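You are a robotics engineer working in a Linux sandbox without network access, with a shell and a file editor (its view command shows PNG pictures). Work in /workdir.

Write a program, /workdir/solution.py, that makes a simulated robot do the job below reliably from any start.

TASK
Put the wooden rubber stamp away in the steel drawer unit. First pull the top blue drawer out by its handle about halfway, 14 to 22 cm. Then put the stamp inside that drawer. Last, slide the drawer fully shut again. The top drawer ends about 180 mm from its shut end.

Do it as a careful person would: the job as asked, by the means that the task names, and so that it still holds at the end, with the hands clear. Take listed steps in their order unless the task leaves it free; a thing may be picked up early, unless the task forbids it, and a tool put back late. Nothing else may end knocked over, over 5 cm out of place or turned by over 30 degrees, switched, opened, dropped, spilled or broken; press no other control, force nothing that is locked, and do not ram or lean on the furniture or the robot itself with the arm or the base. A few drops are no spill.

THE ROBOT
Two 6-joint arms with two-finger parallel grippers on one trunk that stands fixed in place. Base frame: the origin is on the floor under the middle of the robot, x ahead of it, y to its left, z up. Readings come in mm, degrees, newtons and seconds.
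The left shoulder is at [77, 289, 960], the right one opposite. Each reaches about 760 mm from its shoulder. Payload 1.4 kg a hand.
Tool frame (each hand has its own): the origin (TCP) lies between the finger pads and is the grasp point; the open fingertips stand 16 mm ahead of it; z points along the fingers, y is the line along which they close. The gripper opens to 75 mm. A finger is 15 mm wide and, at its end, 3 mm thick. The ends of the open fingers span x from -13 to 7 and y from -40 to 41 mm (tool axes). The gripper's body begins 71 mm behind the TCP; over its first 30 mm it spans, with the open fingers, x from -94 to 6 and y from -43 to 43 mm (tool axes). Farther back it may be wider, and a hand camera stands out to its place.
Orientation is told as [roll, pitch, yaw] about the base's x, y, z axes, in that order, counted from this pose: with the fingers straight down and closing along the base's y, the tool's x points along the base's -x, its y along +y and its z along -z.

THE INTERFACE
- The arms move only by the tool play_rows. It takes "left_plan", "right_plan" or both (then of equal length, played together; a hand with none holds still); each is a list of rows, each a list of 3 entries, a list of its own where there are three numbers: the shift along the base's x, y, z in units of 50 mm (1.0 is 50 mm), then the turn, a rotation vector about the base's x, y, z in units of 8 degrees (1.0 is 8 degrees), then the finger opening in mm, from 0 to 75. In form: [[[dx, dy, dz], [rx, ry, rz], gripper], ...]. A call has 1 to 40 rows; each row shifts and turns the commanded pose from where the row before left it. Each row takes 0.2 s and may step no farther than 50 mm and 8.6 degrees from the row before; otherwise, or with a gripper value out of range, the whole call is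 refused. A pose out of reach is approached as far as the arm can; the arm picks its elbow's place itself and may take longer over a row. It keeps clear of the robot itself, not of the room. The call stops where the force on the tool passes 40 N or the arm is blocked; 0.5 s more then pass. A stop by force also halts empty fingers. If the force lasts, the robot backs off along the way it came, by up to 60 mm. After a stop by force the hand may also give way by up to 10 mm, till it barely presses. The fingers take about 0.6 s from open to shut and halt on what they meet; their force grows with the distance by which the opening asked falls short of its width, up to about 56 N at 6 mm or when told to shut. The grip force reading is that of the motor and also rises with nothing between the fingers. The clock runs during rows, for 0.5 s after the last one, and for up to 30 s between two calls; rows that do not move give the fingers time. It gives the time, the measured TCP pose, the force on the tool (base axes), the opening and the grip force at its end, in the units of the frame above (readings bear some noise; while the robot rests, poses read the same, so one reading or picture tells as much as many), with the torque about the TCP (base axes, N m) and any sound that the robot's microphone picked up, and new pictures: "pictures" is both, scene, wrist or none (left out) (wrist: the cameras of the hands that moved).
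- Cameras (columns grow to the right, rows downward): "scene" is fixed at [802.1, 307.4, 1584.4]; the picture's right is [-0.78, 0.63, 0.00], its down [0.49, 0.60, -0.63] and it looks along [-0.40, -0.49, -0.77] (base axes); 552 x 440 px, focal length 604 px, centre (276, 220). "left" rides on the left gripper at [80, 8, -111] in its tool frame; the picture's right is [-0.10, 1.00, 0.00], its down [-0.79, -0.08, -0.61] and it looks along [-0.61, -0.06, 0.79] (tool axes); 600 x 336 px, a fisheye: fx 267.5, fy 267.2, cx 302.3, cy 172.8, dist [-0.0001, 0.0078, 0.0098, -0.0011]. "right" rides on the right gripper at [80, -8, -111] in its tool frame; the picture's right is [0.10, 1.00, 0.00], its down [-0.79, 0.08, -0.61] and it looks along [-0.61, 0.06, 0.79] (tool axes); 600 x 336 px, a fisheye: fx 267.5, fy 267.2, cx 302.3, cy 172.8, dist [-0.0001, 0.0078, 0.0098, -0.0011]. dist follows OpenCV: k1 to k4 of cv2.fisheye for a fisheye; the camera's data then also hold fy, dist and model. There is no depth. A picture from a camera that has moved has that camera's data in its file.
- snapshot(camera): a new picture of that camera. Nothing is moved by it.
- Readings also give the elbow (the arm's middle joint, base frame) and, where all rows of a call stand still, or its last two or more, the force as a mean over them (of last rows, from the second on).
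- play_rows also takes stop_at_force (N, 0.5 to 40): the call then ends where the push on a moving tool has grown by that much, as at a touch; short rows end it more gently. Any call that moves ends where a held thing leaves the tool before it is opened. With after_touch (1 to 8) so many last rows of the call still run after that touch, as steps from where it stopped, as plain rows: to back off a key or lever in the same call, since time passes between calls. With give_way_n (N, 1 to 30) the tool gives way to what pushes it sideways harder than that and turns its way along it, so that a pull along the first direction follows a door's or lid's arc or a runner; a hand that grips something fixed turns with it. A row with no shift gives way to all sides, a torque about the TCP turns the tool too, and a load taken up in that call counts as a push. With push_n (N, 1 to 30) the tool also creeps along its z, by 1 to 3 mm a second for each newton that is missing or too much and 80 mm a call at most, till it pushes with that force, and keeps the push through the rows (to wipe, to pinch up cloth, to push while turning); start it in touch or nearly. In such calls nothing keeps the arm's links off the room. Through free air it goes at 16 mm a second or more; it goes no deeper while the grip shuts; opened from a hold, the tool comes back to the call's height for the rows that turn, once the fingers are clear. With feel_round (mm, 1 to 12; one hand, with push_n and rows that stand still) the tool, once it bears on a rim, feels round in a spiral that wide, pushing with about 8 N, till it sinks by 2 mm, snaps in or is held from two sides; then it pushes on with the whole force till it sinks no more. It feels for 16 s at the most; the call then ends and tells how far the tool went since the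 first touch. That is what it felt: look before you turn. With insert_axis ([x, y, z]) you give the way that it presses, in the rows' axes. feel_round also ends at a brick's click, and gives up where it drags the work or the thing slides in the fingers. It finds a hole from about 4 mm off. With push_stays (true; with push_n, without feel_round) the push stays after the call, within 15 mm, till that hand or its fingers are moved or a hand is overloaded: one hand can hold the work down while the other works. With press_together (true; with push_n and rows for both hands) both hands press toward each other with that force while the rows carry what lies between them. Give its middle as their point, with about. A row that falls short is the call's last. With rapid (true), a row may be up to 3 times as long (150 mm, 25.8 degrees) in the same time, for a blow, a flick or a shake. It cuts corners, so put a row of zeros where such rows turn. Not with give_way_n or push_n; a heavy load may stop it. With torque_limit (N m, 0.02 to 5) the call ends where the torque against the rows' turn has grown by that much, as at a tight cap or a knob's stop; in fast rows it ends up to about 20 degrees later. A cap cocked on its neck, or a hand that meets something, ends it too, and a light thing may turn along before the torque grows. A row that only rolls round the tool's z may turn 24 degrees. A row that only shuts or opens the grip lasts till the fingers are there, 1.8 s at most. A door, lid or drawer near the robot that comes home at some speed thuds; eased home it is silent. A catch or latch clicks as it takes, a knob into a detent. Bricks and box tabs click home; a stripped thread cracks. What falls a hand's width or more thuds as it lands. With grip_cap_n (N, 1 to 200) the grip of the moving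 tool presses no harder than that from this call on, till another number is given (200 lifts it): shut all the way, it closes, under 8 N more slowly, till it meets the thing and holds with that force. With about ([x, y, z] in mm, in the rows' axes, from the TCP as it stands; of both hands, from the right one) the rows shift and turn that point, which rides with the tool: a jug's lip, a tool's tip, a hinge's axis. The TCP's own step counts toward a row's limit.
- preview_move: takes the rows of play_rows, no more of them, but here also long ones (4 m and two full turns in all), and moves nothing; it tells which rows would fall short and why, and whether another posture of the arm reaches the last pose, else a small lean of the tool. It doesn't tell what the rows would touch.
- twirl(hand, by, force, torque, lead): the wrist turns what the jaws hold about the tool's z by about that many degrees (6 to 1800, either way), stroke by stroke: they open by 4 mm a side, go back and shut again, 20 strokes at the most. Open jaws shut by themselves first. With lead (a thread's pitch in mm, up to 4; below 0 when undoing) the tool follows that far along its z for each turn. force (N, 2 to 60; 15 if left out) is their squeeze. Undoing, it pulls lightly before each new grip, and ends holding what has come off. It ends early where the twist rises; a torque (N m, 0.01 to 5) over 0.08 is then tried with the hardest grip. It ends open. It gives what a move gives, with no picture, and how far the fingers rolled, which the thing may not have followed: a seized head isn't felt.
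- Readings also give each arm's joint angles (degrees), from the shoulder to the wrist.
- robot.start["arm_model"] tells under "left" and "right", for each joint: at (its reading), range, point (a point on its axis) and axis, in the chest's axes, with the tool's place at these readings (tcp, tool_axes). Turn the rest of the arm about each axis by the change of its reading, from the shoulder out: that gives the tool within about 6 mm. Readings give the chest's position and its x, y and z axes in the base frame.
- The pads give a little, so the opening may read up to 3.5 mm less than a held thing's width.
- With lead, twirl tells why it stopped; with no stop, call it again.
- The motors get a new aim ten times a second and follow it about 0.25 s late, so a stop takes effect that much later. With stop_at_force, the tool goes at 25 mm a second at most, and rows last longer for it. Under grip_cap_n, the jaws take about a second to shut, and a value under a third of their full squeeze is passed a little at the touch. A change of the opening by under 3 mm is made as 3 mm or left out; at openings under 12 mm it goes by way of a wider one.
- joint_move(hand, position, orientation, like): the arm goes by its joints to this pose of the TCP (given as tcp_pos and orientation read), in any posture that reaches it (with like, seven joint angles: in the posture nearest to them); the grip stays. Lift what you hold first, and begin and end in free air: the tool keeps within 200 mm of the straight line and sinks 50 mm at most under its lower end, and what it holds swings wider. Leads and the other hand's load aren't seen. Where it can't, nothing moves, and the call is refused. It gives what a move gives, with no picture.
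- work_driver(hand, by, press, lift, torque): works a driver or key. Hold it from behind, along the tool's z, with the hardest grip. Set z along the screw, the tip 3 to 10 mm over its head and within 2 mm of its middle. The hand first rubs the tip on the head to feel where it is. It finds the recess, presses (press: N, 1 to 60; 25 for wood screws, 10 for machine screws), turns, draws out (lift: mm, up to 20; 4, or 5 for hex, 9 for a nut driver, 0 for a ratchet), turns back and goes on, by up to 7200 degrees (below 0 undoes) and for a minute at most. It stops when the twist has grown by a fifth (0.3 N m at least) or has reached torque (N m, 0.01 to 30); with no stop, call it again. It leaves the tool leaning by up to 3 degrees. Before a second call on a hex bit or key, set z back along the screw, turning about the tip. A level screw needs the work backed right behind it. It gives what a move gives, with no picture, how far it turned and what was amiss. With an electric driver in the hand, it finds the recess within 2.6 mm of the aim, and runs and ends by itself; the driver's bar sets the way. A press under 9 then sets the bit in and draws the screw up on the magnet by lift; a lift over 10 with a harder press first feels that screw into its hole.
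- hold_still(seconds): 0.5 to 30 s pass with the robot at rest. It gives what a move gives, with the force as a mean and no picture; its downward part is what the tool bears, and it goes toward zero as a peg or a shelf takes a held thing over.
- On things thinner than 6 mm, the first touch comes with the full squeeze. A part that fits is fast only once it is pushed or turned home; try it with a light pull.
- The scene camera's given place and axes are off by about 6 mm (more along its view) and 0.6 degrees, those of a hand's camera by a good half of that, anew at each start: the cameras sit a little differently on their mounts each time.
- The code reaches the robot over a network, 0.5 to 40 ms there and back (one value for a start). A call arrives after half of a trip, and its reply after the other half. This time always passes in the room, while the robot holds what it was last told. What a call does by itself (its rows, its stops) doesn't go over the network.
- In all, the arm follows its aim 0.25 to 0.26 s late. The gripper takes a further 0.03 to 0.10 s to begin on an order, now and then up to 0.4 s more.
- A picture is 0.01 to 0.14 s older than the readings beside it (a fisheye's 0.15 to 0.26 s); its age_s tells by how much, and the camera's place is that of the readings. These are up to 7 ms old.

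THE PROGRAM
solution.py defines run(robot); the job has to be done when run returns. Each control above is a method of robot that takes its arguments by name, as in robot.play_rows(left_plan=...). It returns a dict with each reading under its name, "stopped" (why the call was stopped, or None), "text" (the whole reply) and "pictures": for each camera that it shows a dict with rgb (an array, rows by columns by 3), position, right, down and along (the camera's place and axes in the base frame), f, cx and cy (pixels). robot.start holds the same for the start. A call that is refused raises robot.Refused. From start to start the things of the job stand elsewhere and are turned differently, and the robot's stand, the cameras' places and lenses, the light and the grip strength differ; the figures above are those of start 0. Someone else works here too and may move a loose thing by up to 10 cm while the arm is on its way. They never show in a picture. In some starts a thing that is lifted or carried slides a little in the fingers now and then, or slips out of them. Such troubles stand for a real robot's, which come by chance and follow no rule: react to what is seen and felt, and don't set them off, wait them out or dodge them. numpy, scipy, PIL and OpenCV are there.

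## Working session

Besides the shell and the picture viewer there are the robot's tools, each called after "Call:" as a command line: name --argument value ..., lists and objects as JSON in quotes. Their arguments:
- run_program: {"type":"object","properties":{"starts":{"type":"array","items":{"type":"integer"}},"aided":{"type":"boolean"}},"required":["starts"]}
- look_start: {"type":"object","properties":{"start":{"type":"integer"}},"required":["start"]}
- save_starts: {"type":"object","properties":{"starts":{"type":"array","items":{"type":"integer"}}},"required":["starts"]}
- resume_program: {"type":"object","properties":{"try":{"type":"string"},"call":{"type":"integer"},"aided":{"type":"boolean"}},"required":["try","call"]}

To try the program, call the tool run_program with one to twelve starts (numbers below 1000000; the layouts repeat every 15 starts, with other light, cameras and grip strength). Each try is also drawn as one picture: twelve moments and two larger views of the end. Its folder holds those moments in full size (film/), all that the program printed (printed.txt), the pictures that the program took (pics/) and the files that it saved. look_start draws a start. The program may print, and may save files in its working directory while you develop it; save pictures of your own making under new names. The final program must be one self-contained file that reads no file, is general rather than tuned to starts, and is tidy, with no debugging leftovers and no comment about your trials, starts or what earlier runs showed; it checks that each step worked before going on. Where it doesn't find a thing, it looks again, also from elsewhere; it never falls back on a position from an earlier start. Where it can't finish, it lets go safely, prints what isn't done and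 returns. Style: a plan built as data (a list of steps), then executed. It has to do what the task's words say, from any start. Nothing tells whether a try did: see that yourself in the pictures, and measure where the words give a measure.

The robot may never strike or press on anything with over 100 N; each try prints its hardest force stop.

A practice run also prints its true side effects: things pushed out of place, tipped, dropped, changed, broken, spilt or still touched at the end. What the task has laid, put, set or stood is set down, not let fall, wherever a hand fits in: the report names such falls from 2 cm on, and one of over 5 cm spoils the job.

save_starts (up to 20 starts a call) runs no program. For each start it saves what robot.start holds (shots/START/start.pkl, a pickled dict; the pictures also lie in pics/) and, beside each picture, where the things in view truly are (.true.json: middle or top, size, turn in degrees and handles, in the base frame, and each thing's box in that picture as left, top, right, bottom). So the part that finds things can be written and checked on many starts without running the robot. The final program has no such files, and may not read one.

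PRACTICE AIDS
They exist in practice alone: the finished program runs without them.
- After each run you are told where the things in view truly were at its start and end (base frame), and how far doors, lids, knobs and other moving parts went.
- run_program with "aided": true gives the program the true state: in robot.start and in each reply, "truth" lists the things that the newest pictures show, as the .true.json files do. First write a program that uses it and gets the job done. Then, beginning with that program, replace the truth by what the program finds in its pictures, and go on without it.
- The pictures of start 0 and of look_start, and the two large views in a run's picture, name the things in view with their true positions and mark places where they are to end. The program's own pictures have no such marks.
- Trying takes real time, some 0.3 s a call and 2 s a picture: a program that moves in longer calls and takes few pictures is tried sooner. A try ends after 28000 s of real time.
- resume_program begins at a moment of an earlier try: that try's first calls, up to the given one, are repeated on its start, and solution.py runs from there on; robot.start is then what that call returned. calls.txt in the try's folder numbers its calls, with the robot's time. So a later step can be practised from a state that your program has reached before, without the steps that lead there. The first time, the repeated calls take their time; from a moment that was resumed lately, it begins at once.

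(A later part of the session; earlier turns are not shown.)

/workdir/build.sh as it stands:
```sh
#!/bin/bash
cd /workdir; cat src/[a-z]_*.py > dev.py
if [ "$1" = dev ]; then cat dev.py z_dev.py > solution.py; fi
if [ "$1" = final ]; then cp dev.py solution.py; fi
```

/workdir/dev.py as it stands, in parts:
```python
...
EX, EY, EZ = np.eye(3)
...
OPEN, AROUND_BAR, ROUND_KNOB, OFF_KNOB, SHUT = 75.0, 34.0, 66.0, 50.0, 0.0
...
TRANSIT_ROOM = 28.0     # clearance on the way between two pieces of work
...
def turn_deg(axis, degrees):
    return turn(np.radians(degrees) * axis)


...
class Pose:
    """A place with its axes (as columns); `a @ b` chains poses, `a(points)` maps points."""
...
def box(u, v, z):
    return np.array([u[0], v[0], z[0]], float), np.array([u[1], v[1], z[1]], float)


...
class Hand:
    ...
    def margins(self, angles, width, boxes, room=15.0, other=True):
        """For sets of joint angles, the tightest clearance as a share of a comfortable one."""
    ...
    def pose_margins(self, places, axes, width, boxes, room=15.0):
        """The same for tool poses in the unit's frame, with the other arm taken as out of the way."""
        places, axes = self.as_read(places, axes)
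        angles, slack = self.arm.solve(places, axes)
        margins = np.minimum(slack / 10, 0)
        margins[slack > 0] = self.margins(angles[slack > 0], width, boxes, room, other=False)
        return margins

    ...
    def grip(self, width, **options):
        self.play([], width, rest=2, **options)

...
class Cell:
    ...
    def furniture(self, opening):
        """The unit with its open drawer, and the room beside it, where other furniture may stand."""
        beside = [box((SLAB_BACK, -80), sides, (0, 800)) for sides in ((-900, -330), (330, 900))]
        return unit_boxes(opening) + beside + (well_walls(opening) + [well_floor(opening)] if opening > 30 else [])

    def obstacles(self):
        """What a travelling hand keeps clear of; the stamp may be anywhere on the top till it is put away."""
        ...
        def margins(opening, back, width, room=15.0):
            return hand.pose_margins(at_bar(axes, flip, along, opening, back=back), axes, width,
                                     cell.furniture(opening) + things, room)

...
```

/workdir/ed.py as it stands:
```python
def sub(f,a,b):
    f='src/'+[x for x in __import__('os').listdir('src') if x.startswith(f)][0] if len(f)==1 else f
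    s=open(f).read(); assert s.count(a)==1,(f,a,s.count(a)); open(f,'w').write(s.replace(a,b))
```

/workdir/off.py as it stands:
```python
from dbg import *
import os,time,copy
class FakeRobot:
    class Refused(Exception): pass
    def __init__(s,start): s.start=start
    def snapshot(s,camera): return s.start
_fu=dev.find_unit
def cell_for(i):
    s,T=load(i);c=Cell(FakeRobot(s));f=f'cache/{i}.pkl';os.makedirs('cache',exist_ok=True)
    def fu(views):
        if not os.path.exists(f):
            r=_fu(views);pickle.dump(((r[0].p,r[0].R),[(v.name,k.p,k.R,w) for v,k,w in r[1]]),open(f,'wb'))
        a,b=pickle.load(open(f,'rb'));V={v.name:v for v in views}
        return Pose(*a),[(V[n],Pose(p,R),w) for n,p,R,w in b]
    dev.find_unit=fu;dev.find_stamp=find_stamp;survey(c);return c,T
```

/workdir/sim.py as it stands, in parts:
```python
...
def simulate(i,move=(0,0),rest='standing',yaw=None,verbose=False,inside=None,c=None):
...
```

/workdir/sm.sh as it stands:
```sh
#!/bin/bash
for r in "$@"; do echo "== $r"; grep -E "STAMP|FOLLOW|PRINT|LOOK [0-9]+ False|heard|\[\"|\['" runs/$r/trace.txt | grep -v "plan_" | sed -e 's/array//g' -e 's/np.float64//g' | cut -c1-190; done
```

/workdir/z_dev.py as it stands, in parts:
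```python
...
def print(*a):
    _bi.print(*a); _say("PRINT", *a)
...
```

```bash
cd /workdir && cat > sim4.py <<'EOF'
from sim import *
yaw,u,v,su,sv=map(float,sys.argv[1:6])
R=turn_deg(EZ,yaw);U=Pose(-R@(u,v,0),R);p=np.array([su,sv,807])
c,T=cell_for(0);c.unit=U;c.stamp=c.stamp._replace(pose=Pose(p,np.eye(3)))
tu=min(p[0]-200,-327);tv=60;bu=tu-10
B=[box((tu-110,tu+110),(tv-110,tv+110),(745,817)),box((bu-65,bu+65),(tv-225,tv-125),(745,1020))]
c.clutter.boxes=lambda cautious=False:list(B)
def wrap(n):
    f=getattr(dev,n)
    def g(*a,**k):
        r=f(*a,**k);print(n,r and (r.hand.name,[float(x) for x in r[1:]]));return r
    setattr(dev,n,g)
for n in('plan_pull','plan_hook','plan_push'):wrap(n)
S=simulate('x',yaw=30,c=c)
if len(sys.argv)>6:
    for l in S.log:
        if l[0] in sys.argv[6:]:print(l)
EOF
export OMP_NUM_THREADS=1; python sim4.py 135 237 280 -200 0 open shut; python sim4.py 135 237 230 -200 0 open
```

```text
plan_pull ('left', [1.0, 48.0, 10.0, -35.0, 90.0])
plan_hook ('left', [1.0, 40.0, 20.0, -35.0, 180.0])
plan_push ('left', [1.0, 10.0, 20.0, -35.0, 0.0])
plan_push ('left', [1.0, 10.0, 20.0, -35.0, 0.0])
plan_push ('left', [1.0, 10.0, 20.0, -35.0, 0.0])
plan_push ('left', [1.0, 10.0, 20.0, -35.0, 0.0])
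x [0 0] standing 30 OK op 189 t 105 cpu 13 [ 48. 130. 607.] {('open', 'stand'): (-5, 'left'), ('open', 'unit'): (-15, (2, 24, [122.0, -124.0, 685.0])), ('shut', 'unit'): (2, (1, 11, [4.0, -34.0, 624.0]))}
('open', 'right', 2.5, [-297.0, 375.0, 1019.0])
('open', 'left', 7.0, [89.0, -56.0, 712.0])
('open', 'left', 8.7, [49.0, -47.0, 676.0])
('open', 'left', 10.2, [23.0, -41.0, 653.0])
('open', 'left', 11.7, [-2.0, -34.0, 630.0])
('open', 'left', 12.6, [-2.0, -34.0, 630.0])
('open', 'left', 14.9, [88.0, -34.0, 630.0])
('open', 'left', 15.6, [93.0, -34.0, 630.0])
('open', 'left', 16.3, [93.0, -34.0, 630.0])
('open', 'left', 17.2, [93.0, -34.0, 630.0])
('open', 'left', 18.7, [95.0, -34.0, 623.0])
('open', 'left', 21.0, [187.0, -34.0, 623.0])
('open', 'left', 21.7, [196.0, -34.0, 623.0])
('open', 'left', 22.4, [196.0, -34.0, 623.0])
('open', 'left', 23.9, [223.0, -50.0, 659.0])
('open', 'left', 30.0, [47.0, 0.0, 840.0])
('shut', 'right', 68.2, [-297.0, 375.0, 1019.0])
('shut', 'left', 71.5, [228.0, -77.0, 742.0])
('shut', 'left', 73.2, [219.0, -58.0, 691.0])
('shut', 'left', 74.7, [213.0, -46.0, 658.0])
('shut', 'left', 76.2, [207.0, -34.0, 626.0])
('shut', 'left', 80.1, [23.0, -34.0, 624.0])
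('shut', 'left', 83.4, [15.0, -34.0, 624.0])
('shut', 'left', 86.7, [7.0, -34.0, 624.0])
('shut', 'left', 90.0, [4.0, -34.0, 624.0])
('shut', 'left', 93.3, [4.0, -34.0, 624.0])
('shut', 'left', 96.6, [4.0, -34.0, 624.0])
('shut', 'left', 98.5, [18.0, -34.0, 624.0])
('shut', 'left', 100.2, [36.0, -51.0, 668.0])
plan_pull ('left', [-1.0, 24.0, -20.0, -35.0, 90.0])
plan_hook ('left', [-1.0, 9.0, -30.0, -35.0, 180.0])
plan_push ('left', [-1.0, -4.0, -30.0, -35.0, 0.0])
plan_push ('left', [-1.0, -4.0, -30.0, -35.0, 0.0])
plan_push ('left', [-1.0, -4.0, -30.0, -35.0, 0.0])
x [0 0] standing 30 OK op 182 t 109 cpu 12 [ 28. 130. 607.] {('open', 'joint'): (2, 'left'), ('open', 'stand'): (16, 'left'), ('open', 'unit'): (11, (2, 25, [-1.0, -34.0, 629.0])), ('shut', 'joint'): (3, 'left'), ('shut', 'stand'): (25, 'left'), ('shut', 'unit'): (-3, (2, 27, [188.0, -33.0, 630.0]))}
('open', 'right', 2.5, [-297.0, 325.0, 1019.0])
('open', 'left', 7.6, [47.0, -77.0, 737.0])
('open', 'left', 9.3, [26.0, -58.0, 690.0])
('open', 'left', 10.8, [12.0, -46.0, 659.0])
('open', 'left', 12.3, [-1.0, -34.0, 629.0])
('open', 'left', 13.2, [-1.0, -34.0, 629.0])
('open', 'left', 15.5, [89.0, -34.0, 629.0])
('open', 'left', 16.2, [94.0, -34.0, 629.0])
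('open', 'left', 16.9, [94.0, -34.0, 629.0])
('open', 'left', 17.8, [94.0, -34.0, 629.0])
('open', 'left', 19.3, [100.0, -33.0, 628.0])
('open', 'left', 21.6, [190.0, -33.0, 628.0])
('open', 'left', 22.3, [196.0, -34.0, 628.0])
('open', 'left', 23.0, [196.0, -33.0, 628.0])
('open', 'left', 24.7, [200.0, -60.0, 673.0])
('open', 'left', 28.4, [73.0, -148.0, 840.0])
```

```bash
cd /workdir && cat > e9.py <<'EOF'
from ed import sub
sub('h','''    def margins(self, angles, width, boxes, room=15.0, other=True):
        """For sets of joint angles, the tightest clearance as a share of a comfortable one."""
''','''    def margins(self, angles, width, boxes, room=15.0, other=True):
        """For each limit or obstacle and each set of joint angles, the clearance as a share of a comfortable one."""
''')
sub('h','''        return np.min(shares, 0)
''','''        return np.array(shares)
''')
sub('h','''        """The same for tool poses in the unit's frame, with the other arm taken as out of the way."""''','''        """The least margin of each tool pose in the unit's frame, with the other arm taken as out of the way."""''')
sub('h','''width, boxes, room, other=False)
''','''width, boxes, room, other=False).min(0)
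''')
sub('h','''        ends = self.margins(np.array([start, goal]), width, boxes, TRANSIT_ROOM) - 0.05
''','''        ends = self.margins(np.array([start, goal]), width, boxes, TRANSIT_ROOM).T[..., None, None] - 0.05
''')
sub('h','''            lack = np.maximum(np.minimum(needed, 1) - self.margins(ways, width, boxes, TRANSIT_ROOM), 0)
''','''            lack = np.maximum(np.minimum(needed, 1) - self.margins(ways, width, boxes, TRANSIT_ROOM), 0).max(0)
''')
sub('h','''self.margins(dense[1:], narrow, boxes, TRANSIT_ROOM), 1, 2.5)''','''self.margins(dense[1:], narrow, boxes, TRANSIT_ROOM).min(0), 1, 2.5)''')
sub('h','''self.cell.obstacles(), 40.0)
''','''self.cell.obstacles(), 40.0).min(0)
''')
sub('j','''        margins = np.minimum(grip.hand.pose_margins(places, axes, AROUND_BAR, cell.furniture(reach), 12.0),
                             grip.hand.pose_margins(places + 3 * EX, axes, AROUND_BAR, []))
''','''        margins = np.min([grip.hand.pose_margins(places, axes, AROUND_BAR, cell.furniture(reach), 12.0),
                          grip.hand.pose_margins(places + 3 * EX, axes, AROUND_BAR, []),
                          grip.hand.pose_margins(places - 50 * axes[:, :, 2], axes, AROUND_BAR, []) + 0.4], 0)
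''')
EOF
python e9.py; ./build.sh; export OMP_NUM_THREADS=1; (python sim4.py 135 237 280 -200 0; python sim4.py 135 237 230 -200 0; python sim4.py 135 237 180 -200 0; python sim4.py 135 287 180 -200 0;python sim4.py 225 237 -280 -87 58 ) > o1.txt 2>&1 & python sim.py 1 6 13 12 4 2 0 > o2.txt 2>&1; wait; cat o1.txt o2.txt | uniq | cut -c1-400
```

```text
plan_pull ('left', [1.0, 48.0, 10.0, -35.0, 90.0])
plan_hook ('left', [1.0, 14.0, 20.0, -35.0, 180.0])
plan_push ('left', [1.0, 12.0, 20.0, -35.0, 0.0])
x [0 0] standing 30 OK op 184 t 104 cpu 12 [ 46. 130. 607.] {('shut', 'unit'): (2, (1, 11, [4.0, -34.0, 624.0]))}
plan_pull ('left', [-1.0, 24.0, -20.0, -35.0, 90.0])
plan_hook ('left', [-1.0, 3.0, -30.0, -35.0, 180.0])
plan_push ('left', [-1.0, -2.0, -30.0, -35.0, 0.0])
x [0 0] standing 30 OK op 180 t 110 cpu 12 [ 28. 130. 607.] {('open', 'stand'): (24, 'left'), ('open', 'unit'): (7, (2, 20, [101.0, -33.0, 629.0])), ('shut', 'joint'): (3, 'left'), ('shut', 'stand'): (23, 'left'), ('shut', 'unit'): (0, (2, 26, [186.0, -33.0, 629.0]))}
plan_pull ('left', [-1.0, 18.0, -30.0, -35.0, 90.0])
plan_hook ('left', [-1.0, 4.0, -40.0, -35.0, 156.0])
shut: neither hand reaches the open drawer's handle
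x [0 0] standing 30 FAIL shut op 156 t 64 cpu 15 [ 42. -20. 607.] {('open', 'stand'): (21, 'left'), ('open', 'unit'): (7, (2, 20, [101.0, -33.0, 629.0]))}
plan_pull ('left', [-1.0, 27.0, -30.0, -35.0, 105.0])
plan_hook ('left', [-1.0, 11.0, -40.0, -35.0, 180.0])
plan_push ('left', [-1.0, -4.0, -30.0, -35.0, 0.0])
x [0 0] standing 30 OK op 184 t 111 cpu 16 [ 29. 130. 607.] {('stow', 'unit'): (8, (1, 32, [28.0, 135.0, 681.0])), ('shut', 'stand'): (24, 'left'), ('shut', 'unit'): (-3, (2, 27, [190.0, -33.0, 630.0]))}
plan_pull ('right', [-1.0, 48.0, 10.0, 35.0, 90.0])
plan_hook ('right', [-1.0, 14.0, 20.0, 35.0, 180.0])
plan_push ('right', [-1.0, 10.0, 20.0, 35.0, 0.0])
x [0 0] standing 30 OK op 184 t 96 cpu 10 [ 46. 130. 607.] {('shut', 'unit'): (2, (1, 11, [4.0, 34.0, 624.0]))}
1 [0 0] standing None OK op 181 t 96 cpu 17 [ 44. 120. 607.] {('open', 'unit'): (10, (2, 20, [115.0, -0.0, 628.0])), ('shut', 'unit'): (6, (2, 42, [186.0, 1.0, 627.0]))}
6 [0 0] standing None OK op 160 t 98 cpu 19 [ 34. 130. 607.] {('open', 'stand'): (24, 'left'), ('open', 'unit'): (2, (2, 11, [171.0, -1.0, 629.0])), ('shut', 'stand'): (25, 'right'), ('shut', 'unit'): (-3, (2, 40, [166.0, 0.0, 629.0]))}
13 [0 0] standing None OK op 181 t 93 cpu 23 [ 28. 130. 607.] {('open', 'unit'): (11, (2, 25, [-1.0, 0.0, 629.0]))}
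12 [0 0] standing None OK op 180 t 103 cpu 9 [ 44. 130. 607.] {('open', 'stand'): (24, 'left'), ('open', 'unit'): (8, (2, 20, [-1.0, -34.0, 629.0])), ('shut', 'unit'): (7, (2, 26, [186.0, -34.0, 628.0]))}
4 [0 0] standing None OK op 179 t 91 cpu 10 [ 43. -50. 607.] {}
2 [0 0] standing None OK op 179 t 101 cpu 6 [ 43. 130. 607.] {}
0 [0 0] standing None OK op 180 t 99 cpu 13 [ 28. 120. 607.] {}
```

```bash
cd /workdir && python - <<'EOF'
from ed import sub
sub('j','''else ((1, -1), range(-30, 31, 10), (-35, 0, 35))''','''else ((1, -1), range(-50, 51, 10), (-35, 0, 35))''')
EOF
./build.sh; export OMP_NUM_THREADS=1; python sim4.py 135 237 180 -200 0 | uniq | cut -c1-400 & python sim4.py 135 187 330 -200 0 | uniq | cut -c1-400; wait;  python sim4.py 180 337 30 -200 0 | uniq | cut -c1-400 &  python sim4.py 180 387 280 -200 0 | uniq | cut -c1-400; wait; ./build.sh dev
```

```text
plan_pull ('left', [1.0, 48.0, 10.0, -35.0, 90.0])
plan_hook ('left', [1.0, 14.0, 20.0, -35.0, 180.0])
plan_push ('left', [1.0, 32.0, 40.0, -35.0, 0.0])
x [0 0] standing 30 OK op 184 t 104 cpu 14 [ 46. 130. 607.] {('shut', 'unit'): (3, (2, 11, [4.0, -33.0, 622.0]))}
plan_pull ('left', [-1.0, 18.0, -30.0, -35.0, 90.0])
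plan_hook ('left', [-1.0, 4.0, -40.0, -35.0, 156.0])
plan_push ('left', [-1.0, -4.0, -40.0, -35.0, 0.0])
x [0 0] standing 30 OK op 156 t 107 cpu 20 [ 42. -20. 607.] {('open', 'stand'): (21, 'left'), ('open', 'unit'): (7, (2, 20, [101.0, -33.0, 629.0])), ('shut', 'stand'): (23, 'left'), ('shut', 'unit'): (-3, (2, 28, [162.0, -33.0, 630.0]))}
open: neither hand reaches the handle
x [0 0] standing 30 FAIL open op 0 t 4 cpu 4 [-200.    0.  807.] {}
plan_pull ('left', [1.0, 15.0, 0.0, 0.0, 90.0])
plan_hook ('left', [1.0, 1.0, 20.0, 0.0, 164.0])
open: no clear way for the left hand
x [0 0] standing 30 FAIL open op 164 t 24 cpu 11 [-200.    0.  807.] {('open', 'stand'): (24, 'left'), ('open', 'unit'): (4, (2, 35, [101.0, 1.0, 629.0]))}
```

Call:
run_program --starts '[51,58,46,45,47,49,56,57,55,59,66,73]'

```text
start 51: the program ran to its end; ended at 163 s after 90 calls; force stops 0; side effects: none; picture: runs/013_start51/film.png
truly, at the start (base frame, mm): top drawer middle [567.0, 80.0, 593.0], slid to 0.0 (shut 0.0, open 360.0); rubber stamp middle [491.0, -40.0, 784.0], turned 155.0 degrees; spray bottle trigger middle [693.0, 255.0, 970.0], turned to -0.0 degrees (shut 0.0, open 20.0); spray bottle middle [729.0, 255.0, 880.0], turned 0.0 degrees; red reject tray middle [720.0, 80.0, 780.0], turned -90.0 degrees
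truly, at the end (base frame, mm): top drawer middle [567.0, 80.0, 593.0], slid to -0.0 (shut 0.0, open 360.0); spray bottle trigger middle [693.0, 255.0, 970.0], turned to -0.0 degrees (shut 0.0, open 20.0)
truly, parts that move: top drawer slides from 0 (shut) to 360 (open) mm: 0 at the start, 0 to 160.5 on the way, -0 at the end; spray bottle trigger turns from 0 (shut) to 20 (open) degrees: -0 at the start, -0 to -0 on the way, -0 at the end; middle drawer slides from 0 (shut) to 360 (open) mm: 0 at the start, 0 to 0 on the way, 0 at the end
The stamp is in the top drawer, and the drawer is shut.

start 58: the program ran to its end; ended at 165 s after 93 calls; force stops 0; side effects: none; picture: runs/013_start58/film.png
truly, at the start (base frame, mm): top drawer middle [617.0, -70.0, 593.0], slid to 0.0 (shut 0.0, open 360.0); rubber stamp middle [621.0, -100.0, 784.0], turned -95.0 degrees
truly, at the end (base frame, mm): top drawer middle [617.0, -70.0, 593.0], slid to -0.0 (shut 0.0, open 360.0)
truly, parts that move: top drawer slides from 0 (shut) to 360 (open) mm: 0 at the start, 0 to 173.3 on the way, -0 at the end; middle drawer slides from 0 (shut) to 360 (open) mm: 0 at the start, 0 to 0 on the way, 0 at the end; spray bottle trigger turns from 0 (shut) to 20 (open) degrees: -0 at the start, -0 to -0 on the way, -0 at the end
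The stamp is in the top drawer, and the drawer is shut.

start 46: the program ran to its end; ended at 154 s after 84 calls; force stops 0; side effects: none; picture: runs/013_start46/film.png
truly, at the start (base frame, mm): top drawer middle [617.0, 30.0, 593.0], slid to 0.0 (shut 0.0, open 360.0); rubber stamp middle [584.0, -84.0, 784.0], turned 114.0 degrees; spray bottle trigger middle [737.0, 205.0, 970.0], turned to -0.0 degrees (shut 0.0, open 20.0)
truly, at the end (base frame, mm): top drawer middle [617.0, 30.0, 593.0], slid to -0.0 (shut 0.0, open 360.0)
truly, parts that move: top drawer slides from 0 (shut) to 360 (open) mm: 0 at the start, 0 to 182.8 on the way, -0 at the end; spray bottle trigger turns from 0 (shut) to 20 (open) degrees: -0 at the start, -0 to -0 on the way, -0 at the end; middle drawer slides from 0 (shut) to 360 (open) mm: 0 at the start, 0 to 0 on the way, 0 at the end
The stamp is in the top drawer, and the drawer is shut.

start 45: the program ran to its end; ended at 152 s after 85 calls; force stops 0; side effects: none; picture: runs/013_start45/film.png
truly, at the start (base frame, mm): top drawer middle [528.0, -203.0, 593.0], slid to 0.0 (shut 0.0, open 360.0); rubber stamp middle [583.0, -106.0, 784.0], turned -62.0 degrees; red reject tray middle [678.0, -411.0, 780.0], turned -135.0 degrees
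truly, at the end (base frame, mm): top drawer middle [528.0, -203.0, 593.0], slid to -0.0 (shut 0.0, open 360.0); red reject tray middle [678.0, -411.0, 780.0], turned -135.0 degrees
truly, parts that move: top drawer slides from 0 (shut) to 360 (open) mm: 0 at the start, 0 to 183.6 on the way, -0 at the end; middle drawer slides from 0 (shut) to 360 (open) mm: 0 at the start, 0 to 0 on the way, 0 at the end; spray bottle trigger turns from 0 (shut) to 20 (open) degrees: -0 at the start, -0 to -0 on the way, -0 at the end
The stamp is in the top drawer, and the drawer is shut.

start 47: the program ran to its end; ended at 150 s after 82 calls; force stops 0; side effects: none; picture: runs/013_start47/film.png
truly, at the start (base frame, mm): top drawer middle [556.0, 104.0, 593.0], slid to 0.0 (shut 0.0, open 360.0); rubber stamp middle [622.0, 197.0, 784.0], turned -60.0 degrees; kitchen scale tare button middle [416.0, 480.0, 769.0], slid to -0.0 (shut 0.0, open 2.0); spray bottle trigger middle [623.0, 418.0, 970.0], turned to -0.0 degrees (shut 0.0, open 20.0); spray bottle middle [649.0, 444.0, 880.0], turned 45.0 degrees; kitchen scale middle [438.0, 580.0, 759.0], turned -45.0 degrees
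truly, at the end (base frame, mm): top drawer middle [556.0, 104.0, 593.0], slid to -0.0 (shut 0.0, open 360.0); rubber stamp middle [617.0, -20.0, 584.0], turned -91.0 degrees; kitchen scale tare button middle [416.0, 480.0, 769.0], slid to -0.0 (shut 0.0, open 2.0); kitchen scale middle [438.0, 580.0, 759.0], turned -45.0 degrees; spray bottle trigger middle [623.0, 418.0, 970.0], turned to -0.0 degrees (shut 0.0, open 20.0); ink pad middle [322.0, 710.0, 758.0], turned -45.0 degrees; spray bottle middle [649.0, 444.0, 880.0], turned 45.0 degrees; belt stop button middle [568.0, 723.0, 813.0], slid to -0.0 (shut 0.0, open 4.0); belt start button middle [528.0, 763.0, 813.0], slid to -0.0 (shut 0.0, open 4.0); belt speed dial middle [621.0, 686.0, 819.0], turned to 0.0 degrees (shut 0.0, open 180.0)
truly, parts that move: top drawer slides from 0 (shut) to 360 (open) mm: 0 at the start, 0 to 181.4 on the way, -0 at the end; kitchen scale tare button slides from 0 (shut) to 2 (open) mm: -0 at the start, -0 to -0 on the way, -0 at the end; spray bottle trigger turns from 0 (shut) to 20 (open) degrees: -0 at the start, -0 to -0 on the way, -0 at the end; belt stop button slides from 0 (shut) to 4 (open) mm: -0 at the start, -0 to -0 on the way, -0 at the end; belt start button slides from 0 (shut) to 4 (open) mm: -0 at the start, -0 to -0 on the way, -0 at the end; belt speed dial turns from 0 (shut) to 180 (open) degrees: 0 at the start, 0 to 0 on the way, 0 at the end; middle drawer slides from 0 (shut) to 360 (open) mm: 0 at the start, 0 to 0 on the way, 0 at the end
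The stamp is in the top drawer, and the drawer is shut.

start 49: the program ran to its end; ended at 139 s after 75 calls; force stops 0; side effects: none; picture: runs/013_start49/film.png
truly, at the start (base frame, mm): top drawer middle [280.0, -417.0, 593.0], slid to 0.0 (shut 0.0, open 360.0); rubber stamp middle [316.0, -353.0, 784.0], turned -91.0 degrees; spray bottle trigger middle [372.0, -643.0, 970.0], turned to -0.0 degrees (shut 0.0, open 20.0); spray bottle middle [372.0, -680.0, 880.0], turned -90.0 degrees; red reject tray middle [197.0, -670.0, 780.0], turned 180.0 degrees
truly, at the end (base frame, mm): top drawer middle [280.0, -417.0, 593.0], slid to -0.0 (shut 0.0, open 360.0); rubber stamp middle [335.0, -376.0, 596.0], turned -76.0 degrees; spray bottle trigger middle [372.0, -643.0, 970.0], turned to -0.0 degrees (shut 0.0, open 20.0); spray bottle middle [372.0, -680.0, 880.0], turned -90.0 degrees; red reject tray middle [197.0, -670.0, 780.0], turned 180.0 degrees
truly, parts that move: top drawer slides from 0 (shut) to 360 (open) mm: 0 at the start, 0 to 181.5 on the way, -0 at the end; spray bottle trigger turns from 0 (shut) to 20 (open) degrees: -0 at the start, -0 to -0 on the way, -0 at the end; middle drawer slides from 0 (shut) to 360 (open) mm: 0 at the start, 0 to 0 on the way, 0 at the end; kitchen scale tare button slides from 0 (shut) to 2 (open) mm: -0 at the start, -0 to -0 on the way, -0 at the end
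The stamp is in the top drawer, and the drawer is shut.

start 56: the program ran to its end; ended at 147 s after 82 calls; force stops 0; side effects: none; picture: runs/013_start56/film.png
truly, at the start (base frame, mm): top drawer middle [280.0, -467.0, 593.0], slid to 0.0 (shut 0.0, open 360.0); rubber stamp middle [282.0, -448.0, 784.0], turned -4.0 degrees; spray bottle trigger middle [455.0, -612.0, 970.0], turned to -0.0 degrees (shut 0.0, open 20.0); red reject tray middle [280.0, -638.0, 780.0], turned -180.0 degrees; spray bottle middle [455.0, -648.0, 880.0], turned -90.0 degrees
truly, at the end (base frame, mm): top drawer middle [280.0, -467.0, 593.0], slid to -0.0 (shut 0.0, open 360.0); rubber stamp middle [355.0, -426.0, 596.0], turned 25.0 degrees; spray bottle trigger middle [455.0, -612.0, 970.0], turned to -0.0 degrees (shut 0.0, open 20.0); spray bottle middle [455.0, -648.0, 880.0], turned -90.0 degrees; red reject tray middle [280.0, -638.0, 780.0], turned -180.0 degrees
truly, parts that move: top drawer slides from 0 (shut) to 360 (open) mm: 0 at the start, 0 to 184 on the way, -0 at the end; spray bottle trigger turns from 0 (shut) to 20 (open) degrees: -0 at the start, -0 to -0 on the way, -0 at the end; middle drawer slides from 0 (shut) to 360 (open) mm: 0 at the start, 0 to 0 on the way, 0 at the end
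The stamp is in the top drawer, and the drawer is shut.

start 57: the program ran to its end; ended at 152 s after 80 calls; force stops 0; side effects: none; picture: runs/013_start57/film.png
truly, at the start (base frame, mm): top drawer middle [493.0, -167.0, 593.0], slid to 0.0 (shut 0.0, open 360.0); rubber stamp middle [349.0, -171.0, 784.0], turned -17.0 degrees; red reject tray middle [607.0, -412.0, 780.0], turned -135.0 degrees; spray bottle trigger middle [711.0, -269.0, 970.0], turned to -0.0 degrees (shut 0.0, open 20.0)
truly, at the end (base frame, mm): top drawer middle [493.0, -167.0, 593.0], slid to -0.0 (shut 0.0, open 360.0); red reject tray middle [607.0, -412.0, 780.0], turned -135.0 degrees; spray bottle trigger middle [711.0, -269.0, 970.0], turned to -0.0 degrees (shut 0.0, open 20.0)
truly, parts that move: top drawer slides from 0 (shut) to 360 (open) mm: 0 at the start, 0 to 181.1 on the way, -0 at the end; spray bottle trigger turns from 0 (shut) to 20 (open) degrees: -0 at the start, -0 to -0 on the way, -0 at the end; middle drawer slides from 0 (shut) to 360 (open) mm: 0 at the start, 0 to 0 on the way, 0 at the end
The stamp is in the top drawer, and the drawer is shut.

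start 55: the program ran to its end; ended at 147 s after 84 calls; force stops 0; side effects: none; picture: runs/013_start55/film.png
truly, at the start (base frame, mm): top drawer middle [528.0, -132.0, 593.0], slid to 0.0 (shut 0.0, open 360.0); rubber stamp middle [381.0, -121.0, 784.0], turned -124.0 degrees
truly, at the end (base frame, mm): top drawer middle [528.0, -132.0, 593.0], slid to -0.0 (shut 0.0, open 360.0); red reject tray middle [658.0, -361.0, 780.0], turned -135.0 degrees
truly, parts that move: top drawer slides from 0 (shut) to 360 (open) mm: 0 at the start, 0 to 180.7 on the way, -0 at the end; middle drawer slides from 0 (shut) to 360 (open) mm: 0 at the start, 0 to 0 on the way, 0 at the end; spray bottle trigger turns from 0 (shut) to 20 (open) degrees: -0 at the start, -0 to -0 on the way, -0 at the end
The stamp is in the top drawer, and the drawer is shut.

start 59: the program ran to its end; ended at 152 s after 88 calls; force stops 0; side effects: none; picture: runs/013_start59/film.png
truly, at the start (base frame, mm): top drawer middle [563.0, -167.0, 593.0], slid to 0.0 (shut 0.0, open 360.0); rubber stamp middle [634.0, -151.0, 784.0], turned 86.0 degrees; red reject tray middle [723.0, -327.0, 780.0], turned -135.0 degrees
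truly, at the end (base frame, mm): top drawer middle [563.0, -167.0, 593.0], slid to -0.0 (shut 0.0, open 360.0); rubber stamp middle [445.0, -221.0, 584.0], turned 112.0 degrees
truly, parts that move: top drawer slides from 0 (shut) to 360 (open) mm: 0 at the start, 0 to 182.5 on the way, -0 at the end; middle drawer slides from 0 (shut) to 360 (open) mm: 0 at the start, 0 to 0 on the way, 0 at the end; spray bottle trigger turns from 0 (shut) to 20 (open) degrees: -0 at the start, -0 to -0 on the way, -0 at the end
The stamp is in the top drawer, and the drawer is shut.

start 66: the program ran to its end; ended at 163 s after 92 calls; force stops 0; side effects: none; picture: runs/013_start66/film.png
truly, at the start (base frame, mm): top drawer middle [567.0, 80.0, 593.0], slid to 0.0 (shut 0.0, open 360.0); rubber stamp middle [491.0, -40.0, 784.0], turned 155.0 degrees; spray bottle trigger middle [693.0, 255.0, 970.0], turned to -0.0 degrees (shut 0.0, open 20.0); spray bottle middle [729.0, 255.0, 880.0], turned 0.0 degrees; red reject tray middle [720.0, 80.0, 780.0], turned -90.0 degrees
truly, at the end (base frame, mm): top drawer middle [567.0, 80.0, 593.0], slid to -0.0 (shut 0.0, open 360.0); spray bottle trigger middle [693.0, 255.0, 970.0], turned to -0.0 degrees (shut 0.0, open 20.0)
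truly, parts that move: top drawer slides from 0 (shut) to 360 (open) mm: 0 at the start, 0 to 164.3 on the way, -0 at the end; spray bottle trigger turns from 0 (shut) to 20 (open) degrees: -0 at the start, -0 to -0 on the way, -0 at the end; middle drawer slides from 0 (shut) to 360 (open) mm: 0 at the start, 0 to 0 on the way, 0 at the end
The stamp is in the top drawer, and the drawer is shut.

start 73: the program ran to its end; ended at 171 s after 89 calls; force stops 0; side effects: none; picture: runs/013_start73/film.png
truly, at the start (base frame, mm): top drawer middle [617.0, -70.0, 593.0], slid to 0.0 (shut 0.0, open 360.0); rubber stamp middle [621.0, -100.0, 784.0], turned -95.0 degrees
truly, at the end (base frame, mm): top drawer middle [617.0, -70.0, 593.0], slid to -0.0 (shut 0.0, open 360.0)
truly, parts that move: top drawer slides from 0 (shut) to 360 (open) mm: 0 at the start, 0 to 179.9 on the way, -0 at the end; middle drawer slides from 0 (shut) to 360 (open) mm: 0 at the start, 0 to 0 on the way, 0 at the end; spray bottle trigger turns from 0 (shut) to 20 (open) degrees: -0 at the start, -0 to -0 on the way, -0 at the end
The stamp is in the top drawer, and the drawer is shut.
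```

```bash
cd /workdir && for r in runs/013_start*; do ./sm.sh $(basename $r); done | grep -v "FOLLOW.*ov 0.9" | grep -v "standing', False, 0.[89]" | cut -c1-200
```

```text
== 013_start45
  FOLLOW [ 39.5 126.7 815.5] ov 0.87 in tool [-2.4  0.1 -5.3] tilt 2.1 true None 0.0s
  FOLLOW [ 42.9 118.2 738.5] ov 0.86 in tool [-2.7  0.1 -5. ] tilt 2.7 true None 0.0s
  FOLLOW [ 43.3 122.5 661.7] ov 0.82 in tool [-2.6  0.5 -5. ] tilt 2.6 true None 0.0s
  STAMP right (([ 50. , 118.8, 583.3]), 'standing', True, 0.91, 0.94) true None 0.3s
79 l t137.5 at [  9.8 -31.  620.4] lag [14.7  3.  -3. ] 3.4d F [7.6 0.9 5.2] w 0.0 op None  ['heard: thud']
80 l t140.8 at [  9.6 -30.9 619.9] lag [22.5  3.1 -3.5] 4.8d F [17.2  3.2 10.3] w 0.0 op None  ['the left forearm leant on something, up to 24 N']
81 l t142.8 at [ 26.6 -28.2 612.1] lag [ 3.   2.7 -7.8] 0.8d F [-2.8 -0.8 -2.2] w 0.0 op None  ['the left forearm leant on something, up to 26 N']
PRINT The stamp is in the top drawer, and the drawer is shut.
== 013_start46
  STAMP right None true None 0.0s
  STAMP scene None true None 0.0s
  STAMP right (([ 42.5, 105.2, 583. ]), 'standing', True, 0.91, 1.0) true None 0.3s
PRINT The stamp is in the top drawer, and the drawer is shut.
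== 013_start47
  LOOK 28 False n10 s0.34 m0.00 op 184.7 true None shift [1.2 0.5 0.3] twist [ 0.9  0.5 -0. ] 0.8s
  LOOK 31 False n9 s0.33 m0.00 op 184.7 true None shift [1.2 0.5 0.3] twist [ 0.9  0.5 -0. ] 0.8s
  LOOK 34 False n10 s0.36 m0.00 op 184.7 true None shift [1.2 0.5 0.3] twist [ 0.9  0.5 -0. ] 0.7s
  LOOK 40 False n10 s0.36 m0.00 op 184.7 true None shift [1.2 0.5 0.3] twist [ 0.9  0.5 -0. ] 0.8s
  STAMP left None true None 0.0s
  STAMP scene (([ 46.8, 131.7, 584. ]), 'standing', True, 0.9, 0.97) true None 0.2s
PRINT The stamp is in the top drawer, and the drawer is shut.
== 013_start49
  STAMP right (([ 43.6, -58.9, 585.1]), 'standing', True, 0.93, 1.0) true None 0.3s
PRINT The stamp is in the top drawer, and the drawer is shut.
== 013_start51
  LOOK 22 False n33 s0.39 m0.45 op 92.3 true None shift [ 4.  -5.3  5.6] twist [1.7 0.7 3.6] 2.0s
25 l t48.1 at [175.5   0.8 629.4] lag [-18.4   1.3   0.4] 3.5d F [-4.7 -0.3 -0.9] w 34.0 op None out of reach ["left hand out of reach, approached as far as the arm can: row 3 (row 3: the ar
  STAMP right (([ 19.2, 119.7, 583.7]), 'standing', True, 0.92, 1.0) true None 0.3s
  LOOK 80 False n62 s0.64 m0.64 op 165.2 true None shift [ 5.4 -3.  -0.1] twist [-0.1  3.4  4.2] 1.7s
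PRINT The stamp is in the top drawer, and the drawer is shut.
== 013_start55
  STAMP right (([ 41.3, 128.5, 582.5]), 'standing', True, 0.89, 1.0) true None 0.3s
PRINT The stamp is in the top drawer, and the drawer is shut.
== 013_start56
  LOOK 20 False n29 s0.29 m0.07 op 179.3 true None shift [11.3  1.5  2.1] twist [-5.  -1.1 -0.6] 2.8s
  LOOK 23 False n34 s0.33 m0.05 op 179.3 true None shift [11.3  1.5  2.1] twist [-5.  -1.1 -0.6] 2.5s
  STAMP right (([ 42.8, -84.9, 584.3]), 'standing', True, 0.91, 1.0) true None 0.3s
PRINT The stamp is in the top drawer, and the drawer is shut.
== 013_start57
  STAMP right (([ 41.2, 136.5, 584. ]), 'standing', True, 0.9, 1.0) true None 0.3s
PRINT The stamp is in the top drawer, and the drawer is shut.
== 013_start58
  STAMP right None true None 0.0s
  STAMP scene None true None 0.0s
  STAMP right (([ 11.5, 122.2, 582.4]), 'standing', True, 0.89, 1.0) true None 0.3s
PRINT The stamp is in the top drawer, and the drawer is shut.
== 013_start59
  LOOK 36 False n10 s0.38 m0.00 op 188.2 true None shift [-3.3 -4.1 11.9] twist [-0.2  3.8 -0.6] 0.5s
  FOLLOW [-223.   -70.4  782.6] ov 0.81 in tool [-3.6  5.  -1.8] tilt 0.0 true None 0.0s
  FOLLOW [-225.6  -73.   812.8] ov 0.85 in tool [-3.   1.1 -3.1] tilt 1.3 true None 0.0s
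  FOLLOW [ 59.5 125.8 795.5] ov 0.87 in tool [-3.7  1.2 -2.2] tilt 4.6 true None 0.0s
  FOLLOW [ 48.7 119.  734.1] ov 0.86 in tool [-3.7  1.2 -2.2] tilt 0.4 true None 0.0s
  FOLLOW [ 46.3 120.8 661.8] ov 0.82 in tool [-3.4  1.1 -2. ] tilt 1.2 true None 0.0s
  STAMP right None true None 0.0s
  STAMP scene (([ 46.6, 120.6, 583.5]), 'standing', True, 0.85, 1.0) true None 0.3s
PRINT The stamp is in the top drawer, and the drawer is shut.
== 013_start66
25 l t43.1 at [173.    3.7 628.3] lag [-19.6   3.7  -0.7] 4.4d F [-5.1  1.2 -2.4] w 34.6 op None out of reach ["left hand out of reach, approached as far as the arm can: row 3 (row 3: the ar
  STAMP right (([ 19.1, 123.2, 583.6]), 'standing', True, 0.92, 1.0) true None 0.3s
  LOOK 81 False n56 s0.65 m0.65 op 168.7 true None shift [ 2.9 -2.9 -4.5] twist [-0.   3.1  4.2] 1.7s
86 l t145.8 at [  8.6  -0.7 622.1] lag [21.3 -0.7 -1.5] 3.8d F [ 7.6 -0.7  6.7] w 0.0 op None  ['heard: thud']
PRINT The stamp is in the top drawer, and the drawer is shut.
== 013_start73
24 l t48.1 at [194.    5.8 630.2] lag [-21.9   5.8   2.2] 4.3d F [-4.8  2.8 -2.1] w 34.2 op None out of reach ["left hand out of reach, approached as far as the arm can: row 4 (row 4: the ar
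  FOLLOW [ 42.9 115.9 661.7] ov 0.85 in tool [-3.5  4.8 -1.5] tilt 1.2 true None 0.0s
  STAMP right None true None 0.0s
  STAMP scene (([ 44.3, 111. , 583.7]), 'standing', True, 0.9, 0.99) true None 0.5s
  LOOK 77 False n55 s0.61 m0.62 op 184.1 true None shift [-6.7 -6.8 -3.1] twist [-3.2  1.2  0.4] 1.6s
83 l t152.5 at [  1.6  -1.  625. ] lag [21.8 -1.   1.4] 3.6d F [10.5 -6.6  6.1] w 0.0 op None  ['heard: thud']
PRINT The stamp is in the top drawer, and the drawer is shut.
```

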